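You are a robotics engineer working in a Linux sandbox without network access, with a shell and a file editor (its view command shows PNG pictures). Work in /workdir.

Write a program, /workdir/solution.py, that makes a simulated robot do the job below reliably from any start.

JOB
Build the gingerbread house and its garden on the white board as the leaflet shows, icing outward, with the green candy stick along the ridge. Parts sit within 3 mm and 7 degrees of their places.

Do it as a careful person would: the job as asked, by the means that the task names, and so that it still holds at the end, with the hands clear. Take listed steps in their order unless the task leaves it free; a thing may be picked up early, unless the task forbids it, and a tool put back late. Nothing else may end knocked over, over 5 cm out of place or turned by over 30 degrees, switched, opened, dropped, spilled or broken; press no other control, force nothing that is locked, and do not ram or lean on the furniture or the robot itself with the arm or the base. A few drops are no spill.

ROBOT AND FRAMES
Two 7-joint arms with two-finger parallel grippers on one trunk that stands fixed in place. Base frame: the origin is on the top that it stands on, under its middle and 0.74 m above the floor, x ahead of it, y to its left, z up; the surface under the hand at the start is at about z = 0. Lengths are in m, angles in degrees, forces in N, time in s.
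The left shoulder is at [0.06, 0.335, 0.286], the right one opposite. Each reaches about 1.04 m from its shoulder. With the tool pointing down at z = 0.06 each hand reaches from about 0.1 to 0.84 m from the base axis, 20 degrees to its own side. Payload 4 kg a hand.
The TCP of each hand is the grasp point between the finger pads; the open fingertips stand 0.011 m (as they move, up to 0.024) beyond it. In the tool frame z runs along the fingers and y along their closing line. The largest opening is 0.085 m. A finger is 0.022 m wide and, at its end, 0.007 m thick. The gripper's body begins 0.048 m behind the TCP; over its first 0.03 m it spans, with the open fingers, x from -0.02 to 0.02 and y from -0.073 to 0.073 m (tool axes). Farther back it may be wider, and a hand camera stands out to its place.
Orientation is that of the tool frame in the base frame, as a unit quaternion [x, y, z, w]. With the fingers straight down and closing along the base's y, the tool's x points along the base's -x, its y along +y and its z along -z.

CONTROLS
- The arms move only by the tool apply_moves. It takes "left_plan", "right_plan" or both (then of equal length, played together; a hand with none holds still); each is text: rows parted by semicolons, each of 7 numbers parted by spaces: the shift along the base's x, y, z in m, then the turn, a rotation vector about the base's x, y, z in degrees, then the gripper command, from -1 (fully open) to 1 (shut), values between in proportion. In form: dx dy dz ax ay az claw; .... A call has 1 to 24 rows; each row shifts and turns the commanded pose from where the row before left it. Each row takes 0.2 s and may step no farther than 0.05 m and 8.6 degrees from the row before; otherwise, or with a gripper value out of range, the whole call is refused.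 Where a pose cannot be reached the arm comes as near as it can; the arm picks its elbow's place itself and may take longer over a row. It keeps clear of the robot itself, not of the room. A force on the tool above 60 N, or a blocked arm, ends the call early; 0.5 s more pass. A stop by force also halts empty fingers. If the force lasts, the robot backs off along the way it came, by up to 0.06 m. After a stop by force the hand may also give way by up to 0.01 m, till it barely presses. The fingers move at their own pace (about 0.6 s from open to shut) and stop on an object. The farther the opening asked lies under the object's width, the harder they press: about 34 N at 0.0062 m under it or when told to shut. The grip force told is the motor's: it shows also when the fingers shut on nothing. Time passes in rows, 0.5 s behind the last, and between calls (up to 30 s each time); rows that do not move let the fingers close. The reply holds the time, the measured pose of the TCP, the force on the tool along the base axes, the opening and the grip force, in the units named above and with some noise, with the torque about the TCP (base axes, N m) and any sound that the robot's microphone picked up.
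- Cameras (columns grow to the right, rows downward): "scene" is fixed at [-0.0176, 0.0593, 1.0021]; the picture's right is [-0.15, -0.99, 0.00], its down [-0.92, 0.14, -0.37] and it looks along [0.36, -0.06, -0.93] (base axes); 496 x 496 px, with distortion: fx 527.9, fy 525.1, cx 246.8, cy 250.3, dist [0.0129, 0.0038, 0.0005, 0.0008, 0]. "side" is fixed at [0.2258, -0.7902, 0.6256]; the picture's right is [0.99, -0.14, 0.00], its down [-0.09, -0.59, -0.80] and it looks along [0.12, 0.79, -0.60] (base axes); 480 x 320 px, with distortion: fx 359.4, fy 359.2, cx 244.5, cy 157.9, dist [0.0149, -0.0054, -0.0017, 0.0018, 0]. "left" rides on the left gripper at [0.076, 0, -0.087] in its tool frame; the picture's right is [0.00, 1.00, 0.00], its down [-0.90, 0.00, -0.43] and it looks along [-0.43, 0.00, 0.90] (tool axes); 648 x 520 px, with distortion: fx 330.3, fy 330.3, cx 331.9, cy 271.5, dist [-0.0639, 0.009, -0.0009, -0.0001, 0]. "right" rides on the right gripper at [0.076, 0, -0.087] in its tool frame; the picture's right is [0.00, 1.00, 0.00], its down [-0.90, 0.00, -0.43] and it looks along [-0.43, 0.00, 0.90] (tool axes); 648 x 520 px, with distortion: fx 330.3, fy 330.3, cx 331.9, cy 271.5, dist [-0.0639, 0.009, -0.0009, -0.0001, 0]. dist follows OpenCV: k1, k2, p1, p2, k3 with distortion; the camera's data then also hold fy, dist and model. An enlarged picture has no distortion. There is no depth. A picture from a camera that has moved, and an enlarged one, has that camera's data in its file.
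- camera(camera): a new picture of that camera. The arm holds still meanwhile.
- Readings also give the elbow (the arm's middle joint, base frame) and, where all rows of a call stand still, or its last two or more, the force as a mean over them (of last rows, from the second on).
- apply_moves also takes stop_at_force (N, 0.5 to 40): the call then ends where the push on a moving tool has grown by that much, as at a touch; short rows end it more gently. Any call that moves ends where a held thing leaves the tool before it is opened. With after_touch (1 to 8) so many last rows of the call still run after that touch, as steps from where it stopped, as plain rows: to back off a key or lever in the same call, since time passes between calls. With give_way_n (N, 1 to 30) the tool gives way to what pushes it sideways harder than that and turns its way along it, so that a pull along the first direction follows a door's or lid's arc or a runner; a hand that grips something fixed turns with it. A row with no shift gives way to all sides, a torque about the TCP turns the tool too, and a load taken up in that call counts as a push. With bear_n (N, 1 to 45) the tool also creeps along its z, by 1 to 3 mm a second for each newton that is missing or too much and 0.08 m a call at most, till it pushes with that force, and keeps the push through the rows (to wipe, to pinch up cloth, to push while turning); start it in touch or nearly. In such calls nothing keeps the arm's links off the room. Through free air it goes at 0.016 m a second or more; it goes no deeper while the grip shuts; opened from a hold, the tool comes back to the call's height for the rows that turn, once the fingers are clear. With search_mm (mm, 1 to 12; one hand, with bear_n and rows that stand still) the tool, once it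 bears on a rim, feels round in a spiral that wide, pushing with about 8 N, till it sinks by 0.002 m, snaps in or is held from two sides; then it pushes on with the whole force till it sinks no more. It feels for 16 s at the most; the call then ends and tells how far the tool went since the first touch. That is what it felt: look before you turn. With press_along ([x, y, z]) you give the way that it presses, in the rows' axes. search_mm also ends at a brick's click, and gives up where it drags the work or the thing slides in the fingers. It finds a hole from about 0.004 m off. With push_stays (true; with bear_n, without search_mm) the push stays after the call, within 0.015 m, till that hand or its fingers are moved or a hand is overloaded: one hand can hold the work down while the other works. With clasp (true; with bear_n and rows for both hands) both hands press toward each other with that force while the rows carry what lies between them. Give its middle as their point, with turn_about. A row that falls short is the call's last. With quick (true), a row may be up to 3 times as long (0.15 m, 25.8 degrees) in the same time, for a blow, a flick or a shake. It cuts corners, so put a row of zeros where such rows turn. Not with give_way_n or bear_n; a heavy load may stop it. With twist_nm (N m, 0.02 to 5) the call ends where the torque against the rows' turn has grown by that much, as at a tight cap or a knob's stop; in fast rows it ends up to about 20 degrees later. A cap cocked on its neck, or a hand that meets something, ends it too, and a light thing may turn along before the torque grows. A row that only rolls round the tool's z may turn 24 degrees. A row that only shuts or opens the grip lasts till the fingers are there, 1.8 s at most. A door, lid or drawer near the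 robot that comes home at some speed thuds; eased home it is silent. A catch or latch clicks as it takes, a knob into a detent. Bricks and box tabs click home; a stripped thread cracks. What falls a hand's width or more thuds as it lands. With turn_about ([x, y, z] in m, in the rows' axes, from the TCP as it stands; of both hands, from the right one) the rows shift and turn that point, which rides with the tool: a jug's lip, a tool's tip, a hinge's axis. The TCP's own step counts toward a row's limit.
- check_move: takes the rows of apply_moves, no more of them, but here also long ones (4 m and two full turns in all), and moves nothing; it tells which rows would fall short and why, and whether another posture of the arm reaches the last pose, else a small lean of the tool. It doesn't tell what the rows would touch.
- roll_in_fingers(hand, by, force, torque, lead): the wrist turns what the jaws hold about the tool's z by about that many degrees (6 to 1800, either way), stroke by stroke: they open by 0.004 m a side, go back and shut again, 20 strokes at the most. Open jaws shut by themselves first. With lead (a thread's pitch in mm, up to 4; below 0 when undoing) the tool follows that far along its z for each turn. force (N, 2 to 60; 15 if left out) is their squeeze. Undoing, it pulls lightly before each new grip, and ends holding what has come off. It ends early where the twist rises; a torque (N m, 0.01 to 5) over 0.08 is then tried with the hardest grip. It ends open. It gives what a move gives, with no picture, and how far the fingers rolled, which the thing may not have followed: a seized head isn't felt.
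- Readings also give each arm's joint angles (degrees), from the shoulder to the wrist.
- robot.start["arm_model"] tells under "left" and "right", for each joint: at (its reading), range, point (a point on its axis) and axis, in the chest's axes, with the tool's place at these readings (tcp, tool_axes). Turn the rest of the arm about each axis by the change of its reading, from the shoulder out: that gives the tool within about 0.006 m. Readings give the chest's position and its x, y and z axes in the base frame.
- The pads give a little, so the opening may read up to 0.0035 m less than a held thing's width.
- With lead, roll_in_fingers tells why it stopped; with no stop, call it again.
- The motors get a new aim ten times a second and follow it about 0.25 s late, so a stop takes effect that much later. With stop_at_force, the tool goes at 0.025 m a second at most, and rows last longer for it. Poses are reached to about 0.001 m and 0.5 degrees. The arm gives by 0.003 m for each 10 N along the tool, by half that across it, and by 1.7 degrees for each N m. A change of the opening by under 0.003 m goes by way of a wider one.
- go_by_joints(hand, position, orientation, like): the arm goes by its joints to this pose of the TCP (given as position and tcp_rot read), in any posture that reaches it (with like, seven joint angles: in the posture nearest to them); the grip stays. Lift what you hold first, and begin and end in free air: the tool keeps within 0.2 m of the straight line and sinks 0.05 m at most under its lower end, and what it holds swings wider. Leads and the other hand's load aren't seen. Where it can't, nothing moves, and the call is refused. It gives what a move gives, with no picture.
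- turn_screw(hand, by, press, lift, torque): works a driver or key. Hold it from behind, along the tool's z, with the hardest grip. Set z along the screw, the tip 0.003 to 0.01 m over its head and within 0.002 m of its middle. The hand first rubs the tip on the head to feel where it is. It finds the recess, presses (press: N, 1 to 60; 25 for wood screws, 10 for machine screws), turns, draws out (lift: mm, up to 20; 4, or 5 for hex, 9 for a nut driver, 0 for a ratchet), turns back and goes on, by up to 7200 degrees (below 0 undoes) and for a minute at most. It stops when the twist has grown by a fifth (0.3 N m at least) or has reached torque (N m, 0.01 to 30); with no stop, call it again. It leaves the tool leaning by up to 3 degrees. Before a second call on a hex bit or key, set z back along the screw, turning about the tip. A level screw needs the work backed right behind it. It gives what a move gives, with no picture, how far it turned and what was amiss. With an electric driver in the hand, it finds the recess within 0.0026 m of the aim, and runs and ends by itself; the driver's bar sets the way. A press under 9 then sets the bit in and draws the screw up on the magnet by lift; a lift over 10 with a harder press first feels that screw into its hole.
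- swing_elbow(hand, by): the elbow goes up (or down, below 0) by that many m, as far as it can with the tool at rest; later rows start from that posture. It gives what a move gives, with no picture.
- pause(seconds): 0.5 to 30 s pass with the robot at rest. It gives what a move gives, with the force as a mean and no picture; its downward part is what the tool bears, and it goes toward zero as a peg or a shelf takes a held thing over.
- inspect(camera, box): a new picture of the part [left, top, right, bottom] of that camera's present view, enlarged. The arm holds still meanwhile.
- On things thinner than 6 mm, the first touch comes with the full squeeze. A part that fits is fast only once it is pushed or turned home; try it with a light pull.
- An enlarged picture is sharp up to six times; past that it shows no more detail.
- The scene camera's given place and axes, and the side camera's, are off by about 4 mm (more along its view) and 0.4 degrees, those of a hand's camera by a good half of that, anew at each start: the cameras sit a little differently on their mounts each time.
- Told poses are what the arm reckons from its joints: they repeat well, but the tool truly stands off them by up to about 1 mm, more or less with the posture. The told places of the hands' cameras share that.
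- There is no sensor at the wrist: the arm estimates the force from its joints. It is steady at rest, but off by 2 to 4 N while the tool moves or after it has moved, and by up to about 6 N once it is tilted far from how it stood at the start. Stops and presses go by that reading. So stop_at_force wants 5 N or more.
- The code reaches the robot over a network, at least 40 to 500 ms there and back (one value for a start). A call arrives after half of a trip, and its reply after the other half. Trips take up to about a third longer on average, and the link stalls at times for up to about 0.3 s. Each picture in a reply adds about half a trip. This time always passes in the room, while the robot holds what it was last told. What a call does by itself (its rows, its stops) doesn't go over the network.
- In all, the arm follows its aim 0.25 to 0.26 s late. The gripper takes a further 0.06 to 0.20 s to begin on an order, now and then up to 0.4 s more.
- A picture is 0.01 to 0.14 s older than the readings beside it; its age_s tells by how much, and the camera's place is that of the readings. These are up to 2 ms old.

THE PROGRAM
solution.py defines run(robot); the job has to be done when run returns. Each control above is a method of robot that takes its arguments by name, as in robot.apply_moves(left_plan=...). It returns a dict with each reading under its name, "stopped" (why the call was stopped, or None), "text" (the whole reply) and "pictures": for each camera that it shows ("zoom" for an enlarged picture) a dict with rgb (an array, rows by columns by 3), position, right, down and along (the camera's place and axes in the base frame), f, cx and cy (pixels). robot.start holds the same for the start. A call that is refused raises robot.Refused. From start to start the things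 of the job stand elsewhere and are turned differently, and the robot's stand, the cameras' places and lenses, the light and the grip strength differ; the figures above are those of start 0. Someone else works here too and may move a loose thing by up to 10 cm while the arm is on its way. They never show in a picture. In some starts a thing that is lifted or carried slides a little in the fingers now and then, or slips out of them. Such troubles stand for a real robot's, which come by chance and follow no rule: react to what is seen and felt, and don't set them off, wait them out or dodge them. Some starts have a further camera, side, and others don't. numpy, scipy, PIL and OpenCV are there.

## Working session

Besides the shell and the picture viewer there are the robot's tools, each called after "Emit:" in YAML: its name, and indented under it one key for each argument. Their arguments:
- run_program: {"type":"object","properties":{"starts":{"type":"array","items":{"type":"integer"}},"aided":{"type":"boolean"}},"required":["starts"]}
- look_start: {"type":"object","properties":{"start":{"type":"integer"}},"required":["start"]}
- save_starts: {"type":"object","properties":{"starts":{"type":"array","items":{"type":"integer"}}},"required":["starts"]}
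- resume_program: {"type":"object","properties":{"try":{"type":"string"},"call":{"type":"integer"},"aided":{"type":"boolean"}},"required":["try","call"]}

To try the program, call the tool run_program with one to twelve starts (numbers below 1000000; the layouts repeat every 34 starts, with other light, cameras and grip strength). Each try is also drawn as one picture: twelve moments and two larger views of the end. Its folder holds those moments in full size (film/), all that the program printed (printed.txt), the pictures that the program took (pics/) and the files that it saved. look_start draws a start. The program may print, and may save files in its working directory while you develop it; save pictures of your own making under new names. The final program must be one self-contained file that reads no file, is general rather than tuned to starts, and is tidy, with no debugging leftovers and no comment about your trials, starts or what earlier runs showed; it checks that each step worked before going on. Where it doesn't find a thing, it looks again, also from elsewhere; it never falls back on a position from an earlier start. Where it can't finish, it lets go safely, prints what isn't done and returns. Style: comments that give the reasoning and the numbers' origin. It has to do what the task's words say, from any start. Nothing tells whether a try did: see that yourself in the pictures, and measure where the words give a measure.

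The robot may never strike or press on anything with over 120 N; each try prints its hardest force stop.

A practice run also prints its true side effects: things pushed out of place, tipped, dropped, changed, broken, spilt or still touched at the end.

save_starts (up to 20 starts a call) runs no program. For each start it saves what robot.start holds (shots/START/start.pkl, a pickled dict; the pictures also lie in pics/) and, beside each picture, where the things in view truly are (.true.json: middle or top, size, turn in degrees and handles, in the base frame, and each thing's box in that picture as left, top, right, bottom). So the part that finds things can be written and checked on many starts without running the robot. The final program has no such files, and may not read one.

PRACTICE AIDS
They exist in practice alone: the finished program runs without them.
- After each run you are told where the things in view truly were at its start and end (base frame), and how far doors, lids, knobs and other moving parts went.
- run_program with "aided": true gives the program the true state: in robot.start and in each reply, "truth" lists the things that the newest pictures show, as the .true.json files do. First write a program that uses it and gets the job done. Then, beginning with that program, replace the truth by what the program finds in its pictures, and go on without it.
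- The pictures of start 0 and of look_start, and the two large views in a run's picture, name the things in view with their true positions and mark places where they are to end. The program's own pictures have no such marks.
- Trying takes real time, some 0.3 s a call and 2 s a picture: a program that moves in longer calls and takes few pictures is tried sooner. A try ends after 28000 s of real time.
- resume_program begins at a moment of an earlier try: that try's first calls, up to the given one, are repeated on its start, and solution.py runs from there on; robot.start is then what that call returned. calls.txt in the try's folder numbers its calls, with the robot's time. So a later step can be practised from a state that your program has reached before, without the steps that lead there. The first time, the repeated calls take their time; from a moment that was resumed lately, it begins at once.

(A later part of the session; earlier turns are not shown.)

```bash
cd /workdir; cat src/g_kit.py src/f_search.py
```

```text
# ---------------------------------------------------------------- where the parts go, and how they can be held

class Seat:
    """A place for a part on a base (None: the table): its poses there (more than one if it is symmetric),
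    for how many mm it is guided on its way in, and that way. releases tell how far off its place it may
    be let go, to settle by its own weight; the first is the best."""

    def __init__(self, name, kind, poses, depth, way=(0, 0, -1), releases=(np.eye(4),), base="board"):
        self.name, self.kind, self.poses, self.depth = name, kind, poses, depth
        self.way, self.releases, self.base = vec(*way), releases, base


def spun(T, count):
    return [T @ turn(z=360 * k / count) for k in range(count)]


HOUSE = shift(-25, 25)  # the middle of the house on the board
HOLE_DEPTH = 15
HOVER = 22  # a part is lined up this far before the point where its seat begins to guide it
HALF_IN = (np.eye(4), shift(z=5))  # a plate that is half way in its slot drops home by itself


def roof_seat(name, yaw):
    # The lugs are centred 54 mm down the slope, and the holes 36.7 mm over the roof's lower edge.
    slope = HOUSE @ turn(z=yaw) @ SLOPE
    lying = pose(vec((0, 0, -1), (1, 0, 0), (0, -1, 0)), (54 + 36.7, 0, PLATE))
    # Once the other roof is on, the lower finger has to stay above that one. The roof is then let go resting on
    # the gables' eaves, 79.2 mm down the slope, with its upper edge raised and the lugs half way in its holes.
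    raised = slope @ shift(79.2 - 0.6) @ turn(y=12.5) @ shift(-79.2) @ inv(slope)
    return Seat(name, "roof", [slope @ lying], 10, -slope[:3, 2], (np.eye(4), raised))


# The stick lies in the groove between the roofs' upper edges, where there is no room for the fingers.
RIDGE = [HOUSE @ flat(0, 0, yaw, 111.5) @ turn(y=-90) @ shift(z=-65) for yaw in (90, -90)]

# The leaflet's steps in their order, in the board's frame; the front of the house looks along -y.
STEPS = [
    [Seat("left wall", "wall", [flat(-65, 25, -90)], 10), Seat("right wall", "wall", [flat(15, 25, 90)], 10)],
    [Seat("window gable", "window gable", [flat(-25, 70, 180)], 59),
     Seat("door gable", "door gable", [flat(-25, -20, 0)], 59)],
    [Seat("door", "door", [flat(-25, -30, 0)], 10, releases=HALF_IN)],
    [Seat("tabbed tree half", "tabbed tree", spun(shift(85, 35), 2), 10)],
    [Seat("pointed tree half", "pointed tree", spun(flat(85, 35, 90), 2), 62)],
    [roof_seat("left roof", 180), roof_seat("right roof", 0)],
    [Seat("candy stick", "stick", RIDGE, 2, releases=[shift(z=4.5)])],
    [Seat("left fence", "fence", spun(shift(-79, -82), 2), 10),
     Seat("right fence", "fence", spun(shift(29, -82), 2), 10)],
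    [Seat("left cane", "cane", [flat(-55, -58, 180, -HOLE_DEPTH)], HOLE_DEPTH),
     Seat("right cane", "cane", [flat(5, -58, 0, -HOLE_DEPTH)], HOLE_DEPTH),
     Seat("lollipop", "lollipop", spun(shift(95, -60, -HOLE_DEPTH), 12), HOLE_DEPTH)],
]

ROUND = ("stick", "lollipop")  # their turn about their own axis means nothing
# How the candy lies on a level surface; the lollipop rests on its head and the end of its stick.
LYING = {"stick": [shift(65, 0, 5.5) @ turn(y=-90)], "lollipop": [shift(40, 0, 2.5) @ turn(y=-81)],
         "cane": [shift(50, 0, 4) @ turn(y=-90) @ turn(z=roll) for roll in (90, -90)]}


def rack_seat(rack, kind, T):
    return Seat(f"its place in the {rack}", kind, [T], 18 if kind in LYING else 11, base=rack)


def openings_for(kind):
    """The slots and holes in which a part of this kind can stand."""
    corners, seats = SHAPES[kind].corners, []
    bottom = corners[:, 2].min()
    foot = np.abs(corners[corners[:, 2] < bottom + 5, 0]).max()
    for base in SLOTS:
        if kind in LYING:
            depth = HOLE_DEPTH if base == "board" else 18
            seats += [Seat(f"a hole of the {base}", kind, spun(shift(x, y, -depth), 8), depth, base=base)
                      for x, y, radius in HOLES[base] if 0 < radius - foot < 1]
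        else:
            seats += [Seat(f"a slot of the {base}", kind, spun(flat(x, y, yaw, 0 if bottom < -5 else -11), 2), 11,
                           releases=HALF_IN, base=base) for x, y, yaw, half in SLOTS[base] if half > foot]
    return seats


class Grasp:
    """The tool's pose in a part's frame, the part's width there, and how much less it is liked than the best."""

    def __init__(self, T, width, cost):
        self.T, self.width, self.cost = T, width, cost

    def opening(self, picking):
        return min(self.width + (6 if not picking else 20 if self.width > 31 else 11), 85)


def grasps(middle, closing, angle, width, cost, beyond=10):
    """Fingers closing along the part's x or y, leaning by angle from its z, with their tips this far
    beyond middle. The camera can be on either side."""
    lean = turn(y=angle) if closing == "y" else turn(x=angle) @ turn(z=90)
    T = shift(*middle) @ lean @ DOWN @ shift(z=beyond - finger_tip(width))
    return [Grasp(T @ turn(z=yaw), width, cost) for yaw in (0, 180)]


def fan(middle, closing, angles, width, cost=0.0, beyond=10):
    """Upright is best: the arm reaches that most easily, and the pads then square the part's weight."""
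    return [g for a in angles for g in grasps(middle, closing, a, width, cost + abs(a) / 50, beyond)]


def kit_grasps():
    leans, thick = (0, 15, -15, 30, -30, 45, -45, 60, -60), 2 * PLATE
    gables = fan((0, 0, 85), "y", leans, thick)
    for side in (1, -1):
        gables += fan((15 * side, 0, 72), "y", (30 * side, 45 * side, 60 * side), thick, 0.2)
    # No finger fits between the door and its gable, so the door goes in held by its two side edges.
    doors = fan((0, 0, 33), "y", leans, thick) + fan((0, 0, 22), "x", (0, -15, -30, -45), 32, 0.5, 4)
    for angle, z in ((15, 7), (17, 7), (22, 8), (30, 10)):
        # The pads' nearest corners end 2.2 mm before the gable, which hides the door from a camera on its side.
        before, over = grasps((0, 4.5 - 11 * np.cos(np.radians(angle)), z), "x", angle, 32, angle / 50, 0)
        over.cost += 2
        doors += [before, over]
    # The fingers must not reach the roofs beside the stick: their lowest corner is 5 mm under its axis.
    sticks = []
    for angle in (35, 45, 55, 70, 90):
        c, s = np.cos(np.radians(angle)), np.sin(np.radians(angle))
        sticks += grasps((0, 0, 78), "y", angle, 11, abs(angle - 50) / 40, (5 - 11 * c) / s)
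    # The pads square a lollipop's stick, while its head can pivot between them. They stay 1 mm from the head,
    # and 1.5 mm over the table that it lies on.
    lollipops = []
    for angle, twist in itertools.product((30, 45, 60, 75, 90, 105, 120, 135), (0, 35, -35)):
        lollipops += [Grasp(shift(z=67) @ turn(x=twist) @ g.T, 26, 1.5 + abs(twist) / 70)
                      for g in grasps((0, 0, 0), "y", angle, 26, 0, 5)]
    for angle, z, beyond in ((45, 31, 1), (52, 35, 2), (60, 38, 3), (68, 40, 4.5), (80, 41, 6), (120, 35, 6), (150, 20, 6)):
        lollipops += grasps((0, 0, z), "y", angle, 5, abs(angle - 60) / 30, beyond)
    # The roof leaves no room for a finger behind a cane, so it goes in held across its hook. The pads then
    # reach only 6 mm past its middle, which keeps them 8 mm from the roof.
    canes = fan((10, 0, 70), "y", leans, 8) + fan((0, 0, 33), "y", (-60, -80), 8, 0, 3)
    for side in (1, -1):
        for angle, beyond in ((5, 8), (10, 8), (20, 8), (30, 7), (45, 6)):
            middle = apply(shift(11, 0, 63.5) @ turn(x=angle * side), vec(0, -5 * side, 0))
            canes += grasps(middle, "x", angle * side, 30.4, 0.3 + angle / 50, beyond)
        # These leave 1.2 mm between the fingers and a table that the cane lies on.
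        canes += [g for angle, beyond in ((45, -4.8), (60, -1.7), (90, 2.8))
                  for g in grasps((11, 0, 63), "x", angle * side, 30.4, 1.8, beyond)]
    return {
        # Off its middle, a wall leaves room for the knuckles beside the peak of the gable behind it.
        "wall": [g for x in (0, 26, -26) for g in fan((x, 0, 49), "y", leans, thick, abs(x) / 80)],
        "door gable": gables, "window gable": gables, "door": doors,
        "roof": fan((0, 0, 76), "y", leans + (24, -24), thick),
        "stick": sticks, "lollipop": lollipops,
        # Off its middle, a fence leaves room for the fingers' links beside the roof.
        "fence": ([g for x, z in ((0, 22), (14, 26), (-14, 26)) for g in fan((x, 0, z), "y", leans, thick, abs(x) / 40)]
                  + fan((0, 0, 22), "x", (0, 20, -20, 35, -35), 56, 1.0, 8)),
        "tabbed tree": fan((0, 0, 48), "y", leans, thick),
        # The fingers come down onto the other half, which is 62 mm high.
        "pointed tree": (fan((0, 0, 64), "y", (0,), thick, 0, 0) + fan((0, 0, 65.5), "y", (15, -15), thick, 0.2, 0)
                         + fan((0, 0, 67.5), "y", (30, -30), thick, 0.4, 0)),
        "cane": canes,
    }


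GRASPS = kit_grasps()
# ---------------------------------------------------------------- finding things without knowing where they are

class Search:
    """Sorts a picture's pixels by colour, and tries poses of a thing against that."""

    def __init__(self, view, hiding):
        """hiding: spheres (centre, radius) that stand for the robot; nothing is known of what they cover."""
        self.view = view
        logs = np.log(cv2.GaussianBlur(view.rgb, (0, 0), 0.7) + 8)
        # Warm or cool light shifts red against blue, but leaves the table greener than their mean.
        cloth = (logs @ (-0.5, 1, -0.5) > 0.08) & (logs[..., 0] - logs[..., 1] < 0.1)
        # Colours count relative to the table, which takes exposure and colour cast out.
        logs -= np.median(logs[cloth], 0) if cloth.sum() > 500 else np.log(vec(*COLOURS["table"][0]) + 8)
        red, yellow, light = logs[..., 0] - logs[..., 1], logs[..., 1] - logs[..., 2], logs.mean(2)
        classes = {"table": (red < 0.08) & (np.abs(yellow) < 0.12) & (view.rgb.max(2) <= 250),
                   "white": ((red > 0.07) | (view.rgb.max(2) > 250)) & (red < 0.3) & (yellow < 0.03) & (light > 0.2),
                   "brown": (red > 0.27) & (yellow > 0.06) & (yellow < 0.6),
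                   "ginger": (red > 0.46) & (yellow > 0.06) & (yellow < 0.6),
                   "yellow": (red < 0.5) & (red > 0.12) & (yellow > 0.6)}
        # Print, icing and slots leave gaps in a thing's colour; close those of up to 20 mm.
        gap = cv2.getStructuringElement(cv2.MORPH_ELLIPSE, (int(10 * view.f / view.T[2, 3]) * 2 + 1,) * 2)
        for name in ("white", "brown", "ginger"):
            closed = cv2.morphologyEx(classes[name].astype(np.uint8), cv2.MORPH_CLOSE, gap) > 0
            classes[name] = closed & ~classes["table"]
        classes["white or brown"] = classes["white"] | classes["brown"]
        known = np.ones(light.shape, np.uint8)
        known[[0, -1]] = known[:, [0, -1]] = 0
        for centre, radius in hiding:
            seen = apply(inv(view.T), centre)
            if seen[2] > radius:
                cv2.circle(known, view.pixels(seen).astype(int), int(view.f * radius / seen[2]), 0, -1)
        self.maps = {name: (2 * mask.astype(np.float32) - 1) * known for name, mask in classes.items()}

    def cover(self, things):
        """These things are found, so no other can be where they show."""
        shown = render(self.view, [(t.shape, inv(self.view.T) @ t.T) for t in things])[1] >= 0
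        for values in self.maps.values():
            values[shown] = -1

    def at(self, name, points):
        """1 where the points have this colour, -1 where they have another, 0 where they aren't seen."""
        pixels = np.clip(np.round(self.view.project(points)), 0, self.view.size - 1).astype(int)
        return self.maps[name][pixels[..., 1], pixels[..., 0]]

    def scores(self, probes, places):
        """How well each place (x, y, yaw) fits the probes: sets of points with a colour and a weight."""
        c, s = np.cos(np.radians(places[:, 2:])), np.sin(np.radians(places[:, 2:]))
        total = 0
        for (x, y, z), name, weight in ((points.T, name, weight) for points, name, weight in probes):
            points = np.stack([places[:, :1] + c * x - s * y, places[:, 1:2] + s * x + c * y, z + 0 * c], -1)
            # Points outside the thing can only count against it; else a half hidden thing slides into view.
            total = total + weight * self.at(name, points).clip(-(weight > 0), 1).mean(1)
        return total

    def best(self, probes, pitch, count, allowed=None):
        """The best few places on the table, each well apart from the better ones or turned from them."""
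        points, name, _ = probes[0]
        spots = grid(np.arange(-200, 1100, pitch), np.arange(-900, 900, pitch), [0])
        spots = spots[self.at(name, spots + (0, 0, points[:, 2].mean())) >= 0]
        places = (spots[:, None] + grid([0], [0], np.arange(0, 360, 10))).reshape(-1, 3)
        places = places if allowed is None else places[allowed(places)]
        if not len(places):
            return []
        scores = np.concatenate([self.scores(probes, p) for p in np.array_split(places, len(places) // 3000 + 1)])
        found = []
        while len(found) < count and len(places):
            place = places[scores.argmax()]
            far = ((np.linalg.norm(places[:, :2] - place[:2], axis=1) > 3 * pitch)
                   | (np.cos(np.radians(places[:, 2] - place[2])) < 0.7))
            places, scores = places[far], scores[far]
            for size in (0.4, 0.15):
                tries = place + size * grid(*[range(-2, 3)] * 3) * (pitch, pitch, 10)
                values = self.scores(probes, tries)
                place = tries[values >= values.max() - 0.01].mean(0)
            found.append((values.max(), place))
        return found

    def blobs(self, name):
        """Middles and areas (pixels) of the patches of a colour, the largest first."""
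        _, _, stats, middles = cv2.connectedComponentsWithStats((self.maps[name] > 0).astype(np.uint8))
        return sorted(zip(middles[1:], stats[1:, cv2.CC_STAT_AREA]), key=lambda blob: -blob[1])


def grid(*values):
    return np.array(list(itertools.product(*values)), float)


def rectangle_probes(half_x, half_y, T, table_z):
    """Points all over a rectangle, and points just outside it at table_z."""
    inner = grid(np.linspace(5 - half_x, half_x - 5, 7), np.linspace(5 - half_y, half_y - 5, 7), [0])
    ring = grid(np.linspace(-1, 1, 9), np.linspace(-1, 1, 9), [0])
    ring = ring[np.abs(ring).max(1) == 1] * (half_x + 12, half_y + 12, 0) + (0, 0, table_z)
    return apply(T, inner), apply(T, ring)


def probes_for(thing, parts):
    """What a thing looks like to the search, with the parts that stand on it."""
    if thing.kind == "leaflet":
        inner, ring = rectangle_probes(210, 148.5, turn(x=60) @ shift(y=148.5), 0)
        return [(inner, "white", 1.0), (ring, "white", -0.7)]
    top = shift(z=REST_HEIGHT[thing.kind])
    inner, ring = rectangle_probes(*thing.shape.corners.max(0)[:2], top, -10)
    colour = "brown" if thing.kind != "board" else "white or brown" if parts else "white"
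    probes = [(inner, colour, 1.0), (ring, colour, -0.7)]
    plates = [apply(top @ p.local, p.shape.middle + 0.8 * (p.shape.corners[::7] - p.shape.middle))
              for p in parts if p.kind in ("wall", "door gable", "window gable", "roof", "door", "fence")]
    return probes + [(np.concatenate(plates), "ginger", 0.6)] if plates else probes
```

```bash
cd /workdir; cat src/h_plan.py
```

```text
# ---------------------------------------------------------------- planning

HAND_CAMERA = shift(75.7, 0, -86.7) @ turn(z=90) @ turn(x=-25.5)  # its told place in the tool frame
HANDS_APART = 12
BACK = 60  # the fingers come in, and leave, straight along their own axis over this distance


class Arm:
    """What is known of one arm: its model, its last readings and what it holds."""

    def __init__(self, name, start):
        chest = pose(np.array(start["chest axes"]).T, 1000 * np.array(start["chest position"]))
        self.name, self.chain, self.load = name, Chain(start["arm_model"][name], chest), None
        self.mount_error, self.bias, self.pictures = np.eye(4), np.zeros(3), 0
        self.claw, self.held_width, self.held_grip = -1.0, 0.0, 0.0
        self.read(start)
        x, y, z = self.chain.shoulder
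        self.column = [span((x, y, 0), (x, y, z), 50), span((x, y, z), (x, y, z), 68)]
        # Parked, the hand hangs on the far side of its shoulder, above everything on the table.
        out = flat(x, y, 100 * np.sign(y)) @ shift(280, 0, 450)
        postures, _ = self.chain.postures(np.array([out @ turn(z=a) @ DOWN for a in range(0, 360, 10)]), (0,))
        self.parked = postures[np.abs(postures[:, [0, 2, 4, 6]]).sum(1).argmin()]

    def read(self, reply):
        def value(key):
            return np.array(reply[f"{self.name}_{key}"], float)
        self.T = pose(Rotation.from_quat(value("tcp_rot")).as_matrix(), 1000 * value("position") + self.bias)
        self.q, self.width, self.force = value("joint angles"), 1000 * float(value("gripper_width")), value("ft_force")
        self.grip = float(value("grasp_force"))

    def follow(self, camera):
        """The told TCP and the told camera can disagree by 2 mm. All is measured by the camera, so that counts."""
        tool, self.pictures = camera @ inv(HAND_CAMERA), self.pictures + 1
        self.bias += (tool - self.T)[:3, 3] / min(self.pictures, 4)
        self.T = tool

    def body(self, q, width, load=None):
        """The solids of the gripper, its load and the two long links, and their poses in each posture."""
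        T, points, axes = self.chain.forward(q)
        hand = gripper_boxes(width) + (load.boxes(load.local) if load else [])
        links = [span((0, -20, -self.chain.upper + 170), (0, 20, 0), 60), span((0, -12, 0), (0, 12, self.chain.fore), 55)]
        solids = Solids(hand + links)
        elbows = np.tile(np.eye(4), (len(T), 2, 1, 1))
        along = unit(np.diff(points[:, [1, 3, 5]], axis=1))
        hinge = np.broadcast_to(axes[:, 3:4], along.shape)
        elbows[..., :3, :] = np.stack([np.cross(hinge, along), hinge, along, np.broadcast_to(points[:, 3:4], along.shape)], 3)
        return solids, np.concatenate([T[:, None] @ solids.T[:-2], elbows @ solids.T[-2:]], 1)

    def boxes(self, q, margin=20):
        """The arm as the other one has to see it; the robot itself keeps some 20 mm between the two."""
        solids, frames = self.body(q, self.width, self.load)
        return list(zip(frames[0], solids.half, solids.radius + margin))

    def spheres(self):
        """Balls along the arm, to tell where it hides the table from a camera."""
        points = self.chain.forward(self.q)[1][0]
        joints = [points[1] * (1, 1, 0), points[1], points[3], points[5], apply(self.T, vec(0, 0, -40))]
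        return [(centre, 62) for a, b in zip(joints, joints[1:]) for centre in np.linspace(a, b, 14)]

    def gaps(self, q, fixed, width, load=None):
        solids, frames = self.body(q, width, load)
        return solids.gaps(frames, fixed)

    def easiest(self, tools, count):
        """Up to count postures for each of the tool poses, with the number of the pose that each reaches."""
        q, index = self.chain.postures(tools)
        order = np.lexsort((self.strain(q), index))
        order = order[np.arange(len(order)) - np.searchsorted(index[order], index[order]) < count]
        q, fine = self.chain.refine(q[order], tools[index[order]])
        fine &= self.chain.slack(q) > 5
        return q[fine], index[order][fine]

    def strain(self, q):
        """A cost for postures near a joint's limit, with the wrist straight or behind the post, or the elbow low."""
        _, points, _ = self.chain.forward(q)
        hinge = unit(np.cross(points[:, 3] - points[:, 1], points[:, 5] - points[:, 1]))
        twisted = (np.abs(q[:, [0, 2, 4]]).max(1) - 110).clip(0) / 30 + (60 - points[:, 5, 0]).clip(0) / 100
        return ((20 - self.chain.slack(q)).clip(0) ** 2 / 100 + (25 - np.abs(q[:, 5])).clip(0) / 12
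                + hinge[:, 2] ** 2 + twisted)


def travel(a, b):
    """A cost for going from posture a to posture b."""
    return (np.abs(a - b) * (1, 1, 1, 1, 1, 1, 0.5)).max(-1) / 250


class Stop:
    """One arm at one pose T of a part, with its postures before and after. There it takes the part,
    offers it to the other arm, or leaves it at a seat: in the pose place on the seat's base, by this release."""

    def __init__(self, task, arm, grasp, T, cost, before, after, seat=None):
        self.task, self.arm, self.grasp, self.T, self.seat = task, arm, grasp, T, seat
        self.place = self.release = None
        self.cost, self.before, self.after = cost, before, after


def joined(picks, plans):
    """Puts each pick before the best of the plans that begin with the same arm and grasp.

    A plan is a cost and a list of stops. The result is sorted, the cheapest first.
    """
    groups, found = {}, []
    for cost, stops in plans:
        groups.setdefault((stops[0].arm, stops[0].grasp), []).append((cost, stops[0].before, stops))
    groups = {key: [np.array(column) for column in list(zip(*group))[:2]] + [group] for key, group in groups.items()}
    for pick in picks:
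        if (pick.arm, pick.grasp) in groups:
            costs, befores, group = groups[pick.arm, pick.grasp]
            costs = costs + travel(pick.after, befores) + pick.cost + pick.grasp.cost + travel(pick.arm.q, pick.before)
            found.append((costs.min(), [pick] + group[costs.argmin()][2]))
    return sorted(found, key=lambda plan: plan[0])


class Room:
    """The two arms, the things on the table and the parts of the kit."""

    def __init__(self, start):
        self.arms = [Arm(name, start) for name in HANDS]
        self.things, self.parts = {}, []
        # What the hands' cameras see of the robot behind the things.
        self.backdrop = Shape().tube([(-15, 0), (-110, 680)], 25, "room")
        for arm in self.arms:
            self.backdrop.tube([(0, 0), (0, 330)], 48, "room", shift(*arm.chain.shoulder[:2]))
        self.backdrop.finish()
        # Until the things on the table are found, they could be anywhere; the leaflet is the highest.
        self.unknown = [span((-200, -900, 0), (1100, 900, 270))]
        self.setbacks = []  # tool poses at which an arm has failed; they are liked less from then on

    def other(self, arm):
        return self.arms[arm is self.arms[0]]

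    def on(self, base):
        return [part for part in self.parts if part.base is base]

    def known(self):
        return list(self.things.values()) + [part for part in self.parts if not part.lost]

    def furniture(self, *without):
        things = [t for t in self.known() if t not in without and t.base not in self.arms]
        robot = POST + self.arms[0].column + self.arms[1].column
        return [TABLE] + robot + self.unknown + [box for thing in things for box in thing.boxes()]

    def frame(self, seat):
        return self.things[seat.base].T if seat.base else np.eye(4)

    def way_out(self, seat):
        """The straight step that frees a part from this seat, or from wherever it lies."""
        return -(seat.depth + HOVER) * self.frame(seat)[:3, :3] @ seat.way if seat else vec(0, 0, HOVER + 5)

    def stops(self, task, part, poses, choices, seat):
        """All ways to take a part from these poses, or to leave it there, with one of these grasps."""
        fixed, found = Solids(self.furniture(part)), []
        outs = [shift(*d) for d in np.linspace(0, self.way_out(seat), 4)]
        backs = [shift(z=-d) for d in (0, 6, 15, 30, BACK)]
        pairs = list(itertools.product(choices, poses))
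        tools = np.array([T @ grasp.T for grasp, T in pairs])
        gaps = np.empty(len(pairs))
        for width in {grasp.width for grasp in choices}:
            these = np.flatnonzero([grasp.width == width for grasp, _ in pairs])
            opening = pairs[these[0]][0].opening(task == "take")
            # The open fingers end where the shut ones will, and come back as they shut.
            sweeps = ((width, outs @ tools[these, None]), (opening, tools[these, None] @ backs))
            each = [(Solids(gripper_boxes(w)), T.reshape(-1, 1, 4, 4)) for w, T in sweeps]
            gaps[these] = np.hstack([s.gaps(T @ s.T, fixed, 7.0).reshape(len(these), -1) for s, T in each]).min(1)
        free = np.flatnonzero(gaps > 0.5)
        for arm in self.arms if len(free) else ():
            q, index = arm.easiest(tools[free], 3)
            index = free[index]
            (out, fine_out), (back, fine_back) = (arm.chain.refine(q, T, 5) for T in
                                                  (outs[-1] @ tools[index], tools[index] @ backs[-1]))
            ends = (back, q, out)
            costs = np.max([arm.strain(e) for e in ends], 0) + (4 - gaps[index]).clip(0) ** 2 / 12 + (7 - gaps[index]) / 8
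            fine = fine_out & fine_back & (np.min([arm.chain.slack(e) for e in ends], 0) > 5) & (costs < 5)
            # The gripper was tried above; here it is the links' turn, and the other arm's.
            others = Solids(self.other(arm).boxes(self.other(arm).parked))
            for e in ends:
                if fine.any():
                    solids, frames = arm.body(e[fine], 20)
                    links = Solids(list(zip(solids.T, solids.half, solids.radius))[-2:])
                    fine[fine] = np.minimum(links.gaps(frames[:, -2:], fixed), solids.gaps(frames, others)) > 0
            for T in (T for who, T in self.setbacks if who is arm):
                costs += 2 * (np.abs((tools[index] - T)[:, :3] * (100, 100, 100, 1)).max((1, 2)) < 15)
            before, after = (back, out) if task == "take" else (out, back)
            found += [Stop(task, arm, *pairs[index[k]], costs[k], before[k], after[k], seat) for k in np.flatnonzero(fine)]
        return found

    def picks(self, part, T, choices, seat):
        poses = [T]
        if part.kind in ROUND:
            poses = spun(T, 12) if abs(T[2, 2]) > 0.7 else [level(T) @ turn(z=roll) for roll in (0, 20, -20)]
        return self.stops("take", part, poses, choices, seat)

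    def placings(self, part, seat, poses, choices):
        """Plans that consist of leaving the held part at the seat."""
        found = []
        for k, release in enumerate(seat.releases):
            over = self.frame(seat) @ release
            for stop in self.stops("leave", part, [over @ T for T in poses], choices, seat):
                stop.release, stop.place = release, inv(over) @ stop.T
                found.append((stop.cost + 1.5 * k, [stop]))
        return found

    def free_spots(self, part):
        """A spot of the table before each arm that is well clear of everything."""
        spots = np.array([shift(x, y, 0) for x, y, _ in grid(range(150, 520, 40), range(-520, 521, 40), [0])])
        room = Solids([span((0, 0, 0), (0, 0, 100))]).gaps(spots @ shift(z=50), Solids(self.furniture(part)[1:]), 150.0)
        return [spots[np.argmax(room - np.linalg.norm(spots[:, :2, 3] - (300, y), axis=1) / 4)] for y in (200, -200)]

    def spare_seats(self, part):
        """Where a part can wait to be taken anew: in a free opening or, if it is candy, on the table."""
        seats = openings_for(part.kind)
        for spot in self.free_spots(part) if part.kind in LYING else ():
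            poses = [T @ lying for T in spun(spot, 8) for lying in LYING[part.kind]]
            seats.append(Seat("the table", part.kind, poses, 0, releases=[shift(z=2)], base=None))
        own = Solids(part.boxes(np.eye(4)))
        for seat in seats:
            others = Solids(self.furniture(part, self.things.get(seat.base))[1:])
            seat.poses = [T for T in seat.poses if own.gaps(self.frame(seat) @ T @ own.T, others)[0] > 8]
        return [seat for seat in seats if seat.poses]

    def regrasps(self, part, plans, choices):
        """Plans that leave the held part at a spare seat, from where one of the given plans takes it on."""
        found, needed = [], list({stops[0].grasp: None for _, stops in plans})
        for seat in self.spare_seats(part) if plans else ():
            for T in seat.poses[:1] if part.kind in ROUND and seat.base else seat.poses:
                for rest, stops in joined(self.picks(part, self.frame(seat) @ T, needed, seat), plans)[:1]:
                    poses = seat.poses if part.kind in ROUND and seat.base else [T]
                    rest += 3 if seat.base == "board" else 1
                    found += [(cost + rest, first + stops) for cost, first in self.placings(part, seat, poses, choices)]
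        return found

    def handovers(self, part, giver, grasp, plans):
        """Plans in which the other hand takes the part out of this one, in free air before the robot."""
        taker, found = self.other(giver), []
        plans = [plan for plan in plans if plan[1][0].arm is taker]
        best = {}
        for cost, stops in plans:
            best[stops[0].grasp] = min(best.get(stops[0].grasp, np.inf), cost + stops[0].grasp.cost)
        giving = Solids([(grasp.T @ T, half, radius) for T, half, radius in gripper_boxes(grasp.opening(False))])
        fixed = Solids(self.furniture(part))
        for second in sorted(best, key=best.get):
            taking = Solids(gripper_boxes(second.opening(True)))
            ways = np.array([second.T @ shift(z=-d) for d in (0, 20, BACK)])
            if taking.gaps(ways[:, None] @ taking.T, giving).min() < HANDS_APART:
                continue
            # Each wrist is on its own arm's side; the pair can still turn about the line between the two.
            across = unit(second.T[:3, 2] - grasp.T[:3, 2]) * np.sign(giver.chain.shoulder[1])
            ahead = unit(np.cross(across, vec(0.3, 0.5, 0.8)))
            pair = inv(pose(np.c_[ahead, across, np.cross(ahead, across)], part.shape.middle))
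            poses = np.array([flat(x, 0, yaw, 320) @ turn(y=pitch) @ pair
                              for x, yaw, pitch in grid((300, 400), (0, 30, -30), range(0, 360, 30))])
            (gives, i), (takes, j) = giver.easiest(poses @ grasp.T, 1), taker.easiest(poses @ second.T, 1)
            both, i, j = np.intersect1d(i, j, return_indices=True)
            gives, takes, poses = gives[i], takes[j], poses[both]
            backs, fine = taker.chain.refine(takes, poses @ ways[-1], 5)
            costs = giver.strain(gives) + np.maximum(taker.strain(takes), taker.strain(backs)) + 1
            for k in np.argsort(costs)[:6]:
                solids, frames = giver.body(gives[k], grasp.width)
                obstacles = Solids(self.furniture(part) + list(zip(frames[0], solids.half, solids.radius)))
                if (fine[k] and solids.gaps(frames, fixed)[0] > 25
                        and taker.gaps(np.array([takes[k], backs[k]]), obstacles, second.width).min() > HANDS_APART):
                    offer = Stop("offer", giver, grasp, poses[k], 0, gives[k], gives[k])
                    take = Stop("take", taker, second, poses[k], costs[k], backs[k], takes[k])
                    found += [(cost, [offer] + stops) for cost, stops in joined([take], plans)]
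                    break
            if len(found) == 3:
                break
        return found

    def plans(self, part, seat):
        """Ever longer plans that bring the part to the seat, as lists with the cheapest first."""
        choices = GRASPS[part.kind]
        if part.base in self.arms:
            arm, held = part.base, Grasp(inv(part.local), part.base.held_width, 0)
            starts, first = [Stop("hold", arm, held, part.T, 0, arm.q, arm.q)], [held]
        else:
            starts = self.picks(part, part.T, choices, part.seat)
            first = list({stop.grasp: None for stop in starts})
        if not starts:
            return
        yield joined(starts, self.placings(part, seat, seat.poses, first))
        ends = self.placings(part, seat, seat.poses, choices)
        yield joined(starts, self.regrasps(part, ends, first))
        ends += self.regrasps(part, ends, choices)
        best = {(s.arm, s.grasp): None for s in sorted(starts, key=lambda s: s.cost + s.grasp.cost)}
        handovers = filter(None, (self.handovers(part, arm, grasp, ends) for arm, grasp in best))
        yield joined(starts, sum(itertools.islice(handovers, 6), []))
        yield joined(starts, self.regrasps(part, ends, first))

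    def passable(self, part, stops):
        """Whether there are free ways from each stop to the next."""
        postures, offer = {arm: arm.q for arm in self.arms}, None
        for stop in stops:
            arm, other = stop.arm, self.other(stop.arm)
            boxes = self.furniture(part) + other.boxes(offer.after if offer else other.parked)
            try:
                if stop.task == "take":
                    self.route(arm, postures[arm], stop.before, stop.grasp.opening(True), None, boxes + part.boxes(stop.T))
                elif stop.task != "hold":
                    self.route(arm, postures[arm], stop.before, stop.grasp.width, Thing(part.kind, inv(stop.grasp.T)), boxes)
            except Failed:
                return False
            postures, offer = {arm: stop.after, other: other.parked}, stop if stop.task == "offer" else None
        return True

    def choose(self, parts, seat):
        """The best plan for filling the seat with one of these parts: its cost, the part and the stops.

        A longer plan is only looked for while the shorter ones are awkward.
        """
        options, searches = [], [(part, self.plans(part, seat)) for part in parts]
        for limit in (4, 7, 10, np.inf):
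            options += [(cost, part, stops) for part, search in searches for cost, stops in next(search, [])[:5]]
            options.sort(key=lambda option: option[0])
            while options and options[0][0] < limit:
                if self.passable(*options[0][1:]):
                    return options[0]
                options.pop(0)
        raise NoWay("no arm can take it to its place")

    def order(self, seats):
        """The seats of one step, each with the parts to choose from.

        Of two like parts, the first one can be in the way of the second, so all four ways are tried.
        """
        pairs = [(seat, [part for part in self.parts if part.kind == seat.kind]) for seat in seats]
        if len(pairs[0][1]) != 2 or any(part.done or part.lost for part in pairs[0][1]) or len(seats) < 2:
            return pairs
        options = []
        for two_seats, parts in itertools.product(*(itertools.permutations(two) for two in (seats[:2], pairs[0][1]))):
            before = parts[0].local, parts[0].base
            try:
                cost = self.choose(parts[:1], two_seats[0])[0]
                parts[0].local, parts[0].base = two_seats[0].poses[0], self.things["board"]
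                options.append((cost + self.choose(parts[1:], two_seats[1])[0], two_seats, parts))
            except Failed:
                pass
            parts[0].local, parts[0].base = before
        if options:
            _, two_seats, parts = min(options, key=lambda option: option[0])
            pairs[:2] = (two_seats[0], parts[:1]), (two_seats[1], parts)
        return pairs

    def route(self, arm, start, goal, width, load, boxes):
        """Postures to pass, in straight lines of the joints, on a way from start to goal between the boxes."""
        fixed, ends = Solids(boxes), np.array([start, goal])
        tools = arm.chain.forward(ends)[0]
        end_gaps = arm.gaps(ends, fixed, width, load)

        def free(a, b):
            q = np.linspace(a, b, int(np.abs(a - b).max() / 1.5) + 3)
            # 20 mm of room on the way; less close to an end that has less itself.
            distances = np.linalg.norm(arm.chain.forward(q)[0][:, None, :3, 3] - tools[:, :3, 3], axis=2)
            needed = np.minimum((end_gaps - 1 + 0.1 * distances).min(1), 20)
            return (arm.gaps(q, fixed, width, load) >= needed).all()

        lifts = [shift(z=z) @ shift(*(-back * T[:3, 2])) @ T for T in tools
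                 for z, back in ((50, 0), (110, 0), (180, 0), (0, 60), (80, 60))]
        q, good = arm.chain.refine(np.repeat(ends, 5, 0), np.array(lifts), 8)
        nodes, random = np.vstack([ends, q[good & (arm.chain.slack(q) > 3)]]), np.random.default_rng(0)
        blocked, passed = set(), set()
        for spread in (0, 20, 40, 60, 90):
            if spread:
                more = ends[0] + random.random((60, 1)) * (ends[1] - ends[0]) + random.normal(0, spread, (60, 7)) * 0.6
                more = more[(arm.chain.slack(more) > 5) & (arm.chain.forward(more)[0][:, 2, 3] < 550)]
                nodes = np.vstack([nodes, more[arm.gaps(more, fixed, width, load) > 20]]) if len(more) else nodes
            lengths = np.abs(nodes[:, None] - nodes).max(2) + np.linalg.norm(nodes[:, None] - nodes, axis=2) + 10
            for edge in blocked:
                lengths[edge] = lengths[edge[::-1]] = 0
            for _ in range(150):
                before = dijkstra(lengths, indices=1, return_predecessors=True)[1]
                if before[0] < 0:
                    break
                path = [0]
                while path[-1] != 1:
                    path.append(before[path[-1]])
                for edge in zip(path, path[1:]):
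                    if edge not in passed and not free(*nodes[list(edge)]):
                        blocked.add(edge)
                        lengths[edge] = lengths[edge[::-1]] = 0
                        break
                    passed.add(edge)
                else:
                    return nodes[path]
        raise NoWay(f"no free way for the {arm.name} arm")

    def viewpoints(self, arm, points, distance, tilts, liking=None, without=()):
        """Postures from which the hand's camera sees the points past its fingers, with their costs, the best first.

        liking rates the directions of sight from 0 to 1.
        """
        target, other = points.mean(0), self.other(arm)
        back = shift(*-(HAND_CAMERA[:3, 3] + distance * unit(vec(-0.25, 0, 1))))
        tools = np.array([flat(*target[:2], yaw, target[2]) @ turn(y=tilt) @ DOWN @ back
                          for yaw in range(0, 360, 20) for tilt in tilts])
        eyes, posture = (tools @ HAND_CAMERA)[:, :3, 3], other.q if other.load else other.parked
        # The lines of sight end a little short, so that a thing doesn't hide its own points.
        starts, ends = np.repeat(eyes, len(points), 0), np.tile(points, (len(eyes), 1))
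        solids = Solids(self.furniture(*without) + other.boxes(posture, 0))
        hidden = solids.crossed(starts, ends + (300 if self.unknown else 12) * unit(starts - ends))
        merits = (1 - hidden.reshape(len(eyes), -1).mean(1)) * (liking(unit(target - eyes)) if liking else 1)
        q, index = arm.easiest(tools, 2)
        if not len(q):
            return []
        fine = arm.gaps(q, Solids(self.furniture() + other.boxes(posture)), 60, arm.load) > 25
        costs = arm.strain(q) + travel(arm.q, q) + 6 * (1 - merits[index])
        return [(costs[k], q[k]) for k in np.argsort(costs) if fine[k]]

    def showings(self, arm, camera):
        """Postures in which a fixed camera sees the arm's load and the back of one finger, the best first."""
        eye, tools, other = camera.T[:3, 3], [], self.other(arm)
        for point in grid((250, 350, 450), range(-200, 301, 100), (330, 420)):
            x, y, z = unit(eye - point)
            yaw, rise = np.degrees((np.arctan2(y, x), np.arcsin(z)))
            tools += [flat(*point[:2], yaw + swing - 90, point[2]) @ turn(x=rise - 28) @ turn(y=lean) @ DOWN @ turn(z=flip)
                      for swing, lean, flip in grid((0, 25, -25), (0, 25, -25), (0, 180))]
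        points = np.vstack([apply(arm.load.local, arm.load.shape.corners[::9]), (0, 0, finger_tip(arm.width))])
        tools = np.array([T for T in tools if camera.inside(camera.project(apply(T, points)), 20).all()])
        q, index = arm.easiest(tools, 1)
        fine = arm.gaps(q, Solids(self.furniture() + other.boxes(other.parked)), arm.width, arm.load) > 25
        q, index = q[fine], index[fine]
        solids, frames = arm.body(q, arm.width)
        costs, things = arm.strain(q) + travel(arm.q, q), Solids(self.furniture()[1:])
        for k, T in enumerate(tools[index]):
            # Nothing should hide the load, and the plain table should be behind it.
            body, shown = Solids([box for box in zip(frames[k], solids.half, solids.radius) if box[2] > 1]), apply(T, points)
            costs[k] += 8 * body.crossed(np.tile(eye, (len(points), 1)), shown).mean()
            costs[k] += 3 * things.crossed(shown, camera.on_level(camera.project(shown), 0)).mean()
        return q[np.argsort(costs)]


def level(T):
    """The same lying round part, rolled about its axis so that its x points upward."""
    y = unit(np.cross(T[:3, 2], (0, 0, 1)))
    return pose(np.c_[np.cross(y, T[:3, 2]), y, T[:3, 2]], T[:3, 3])
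```

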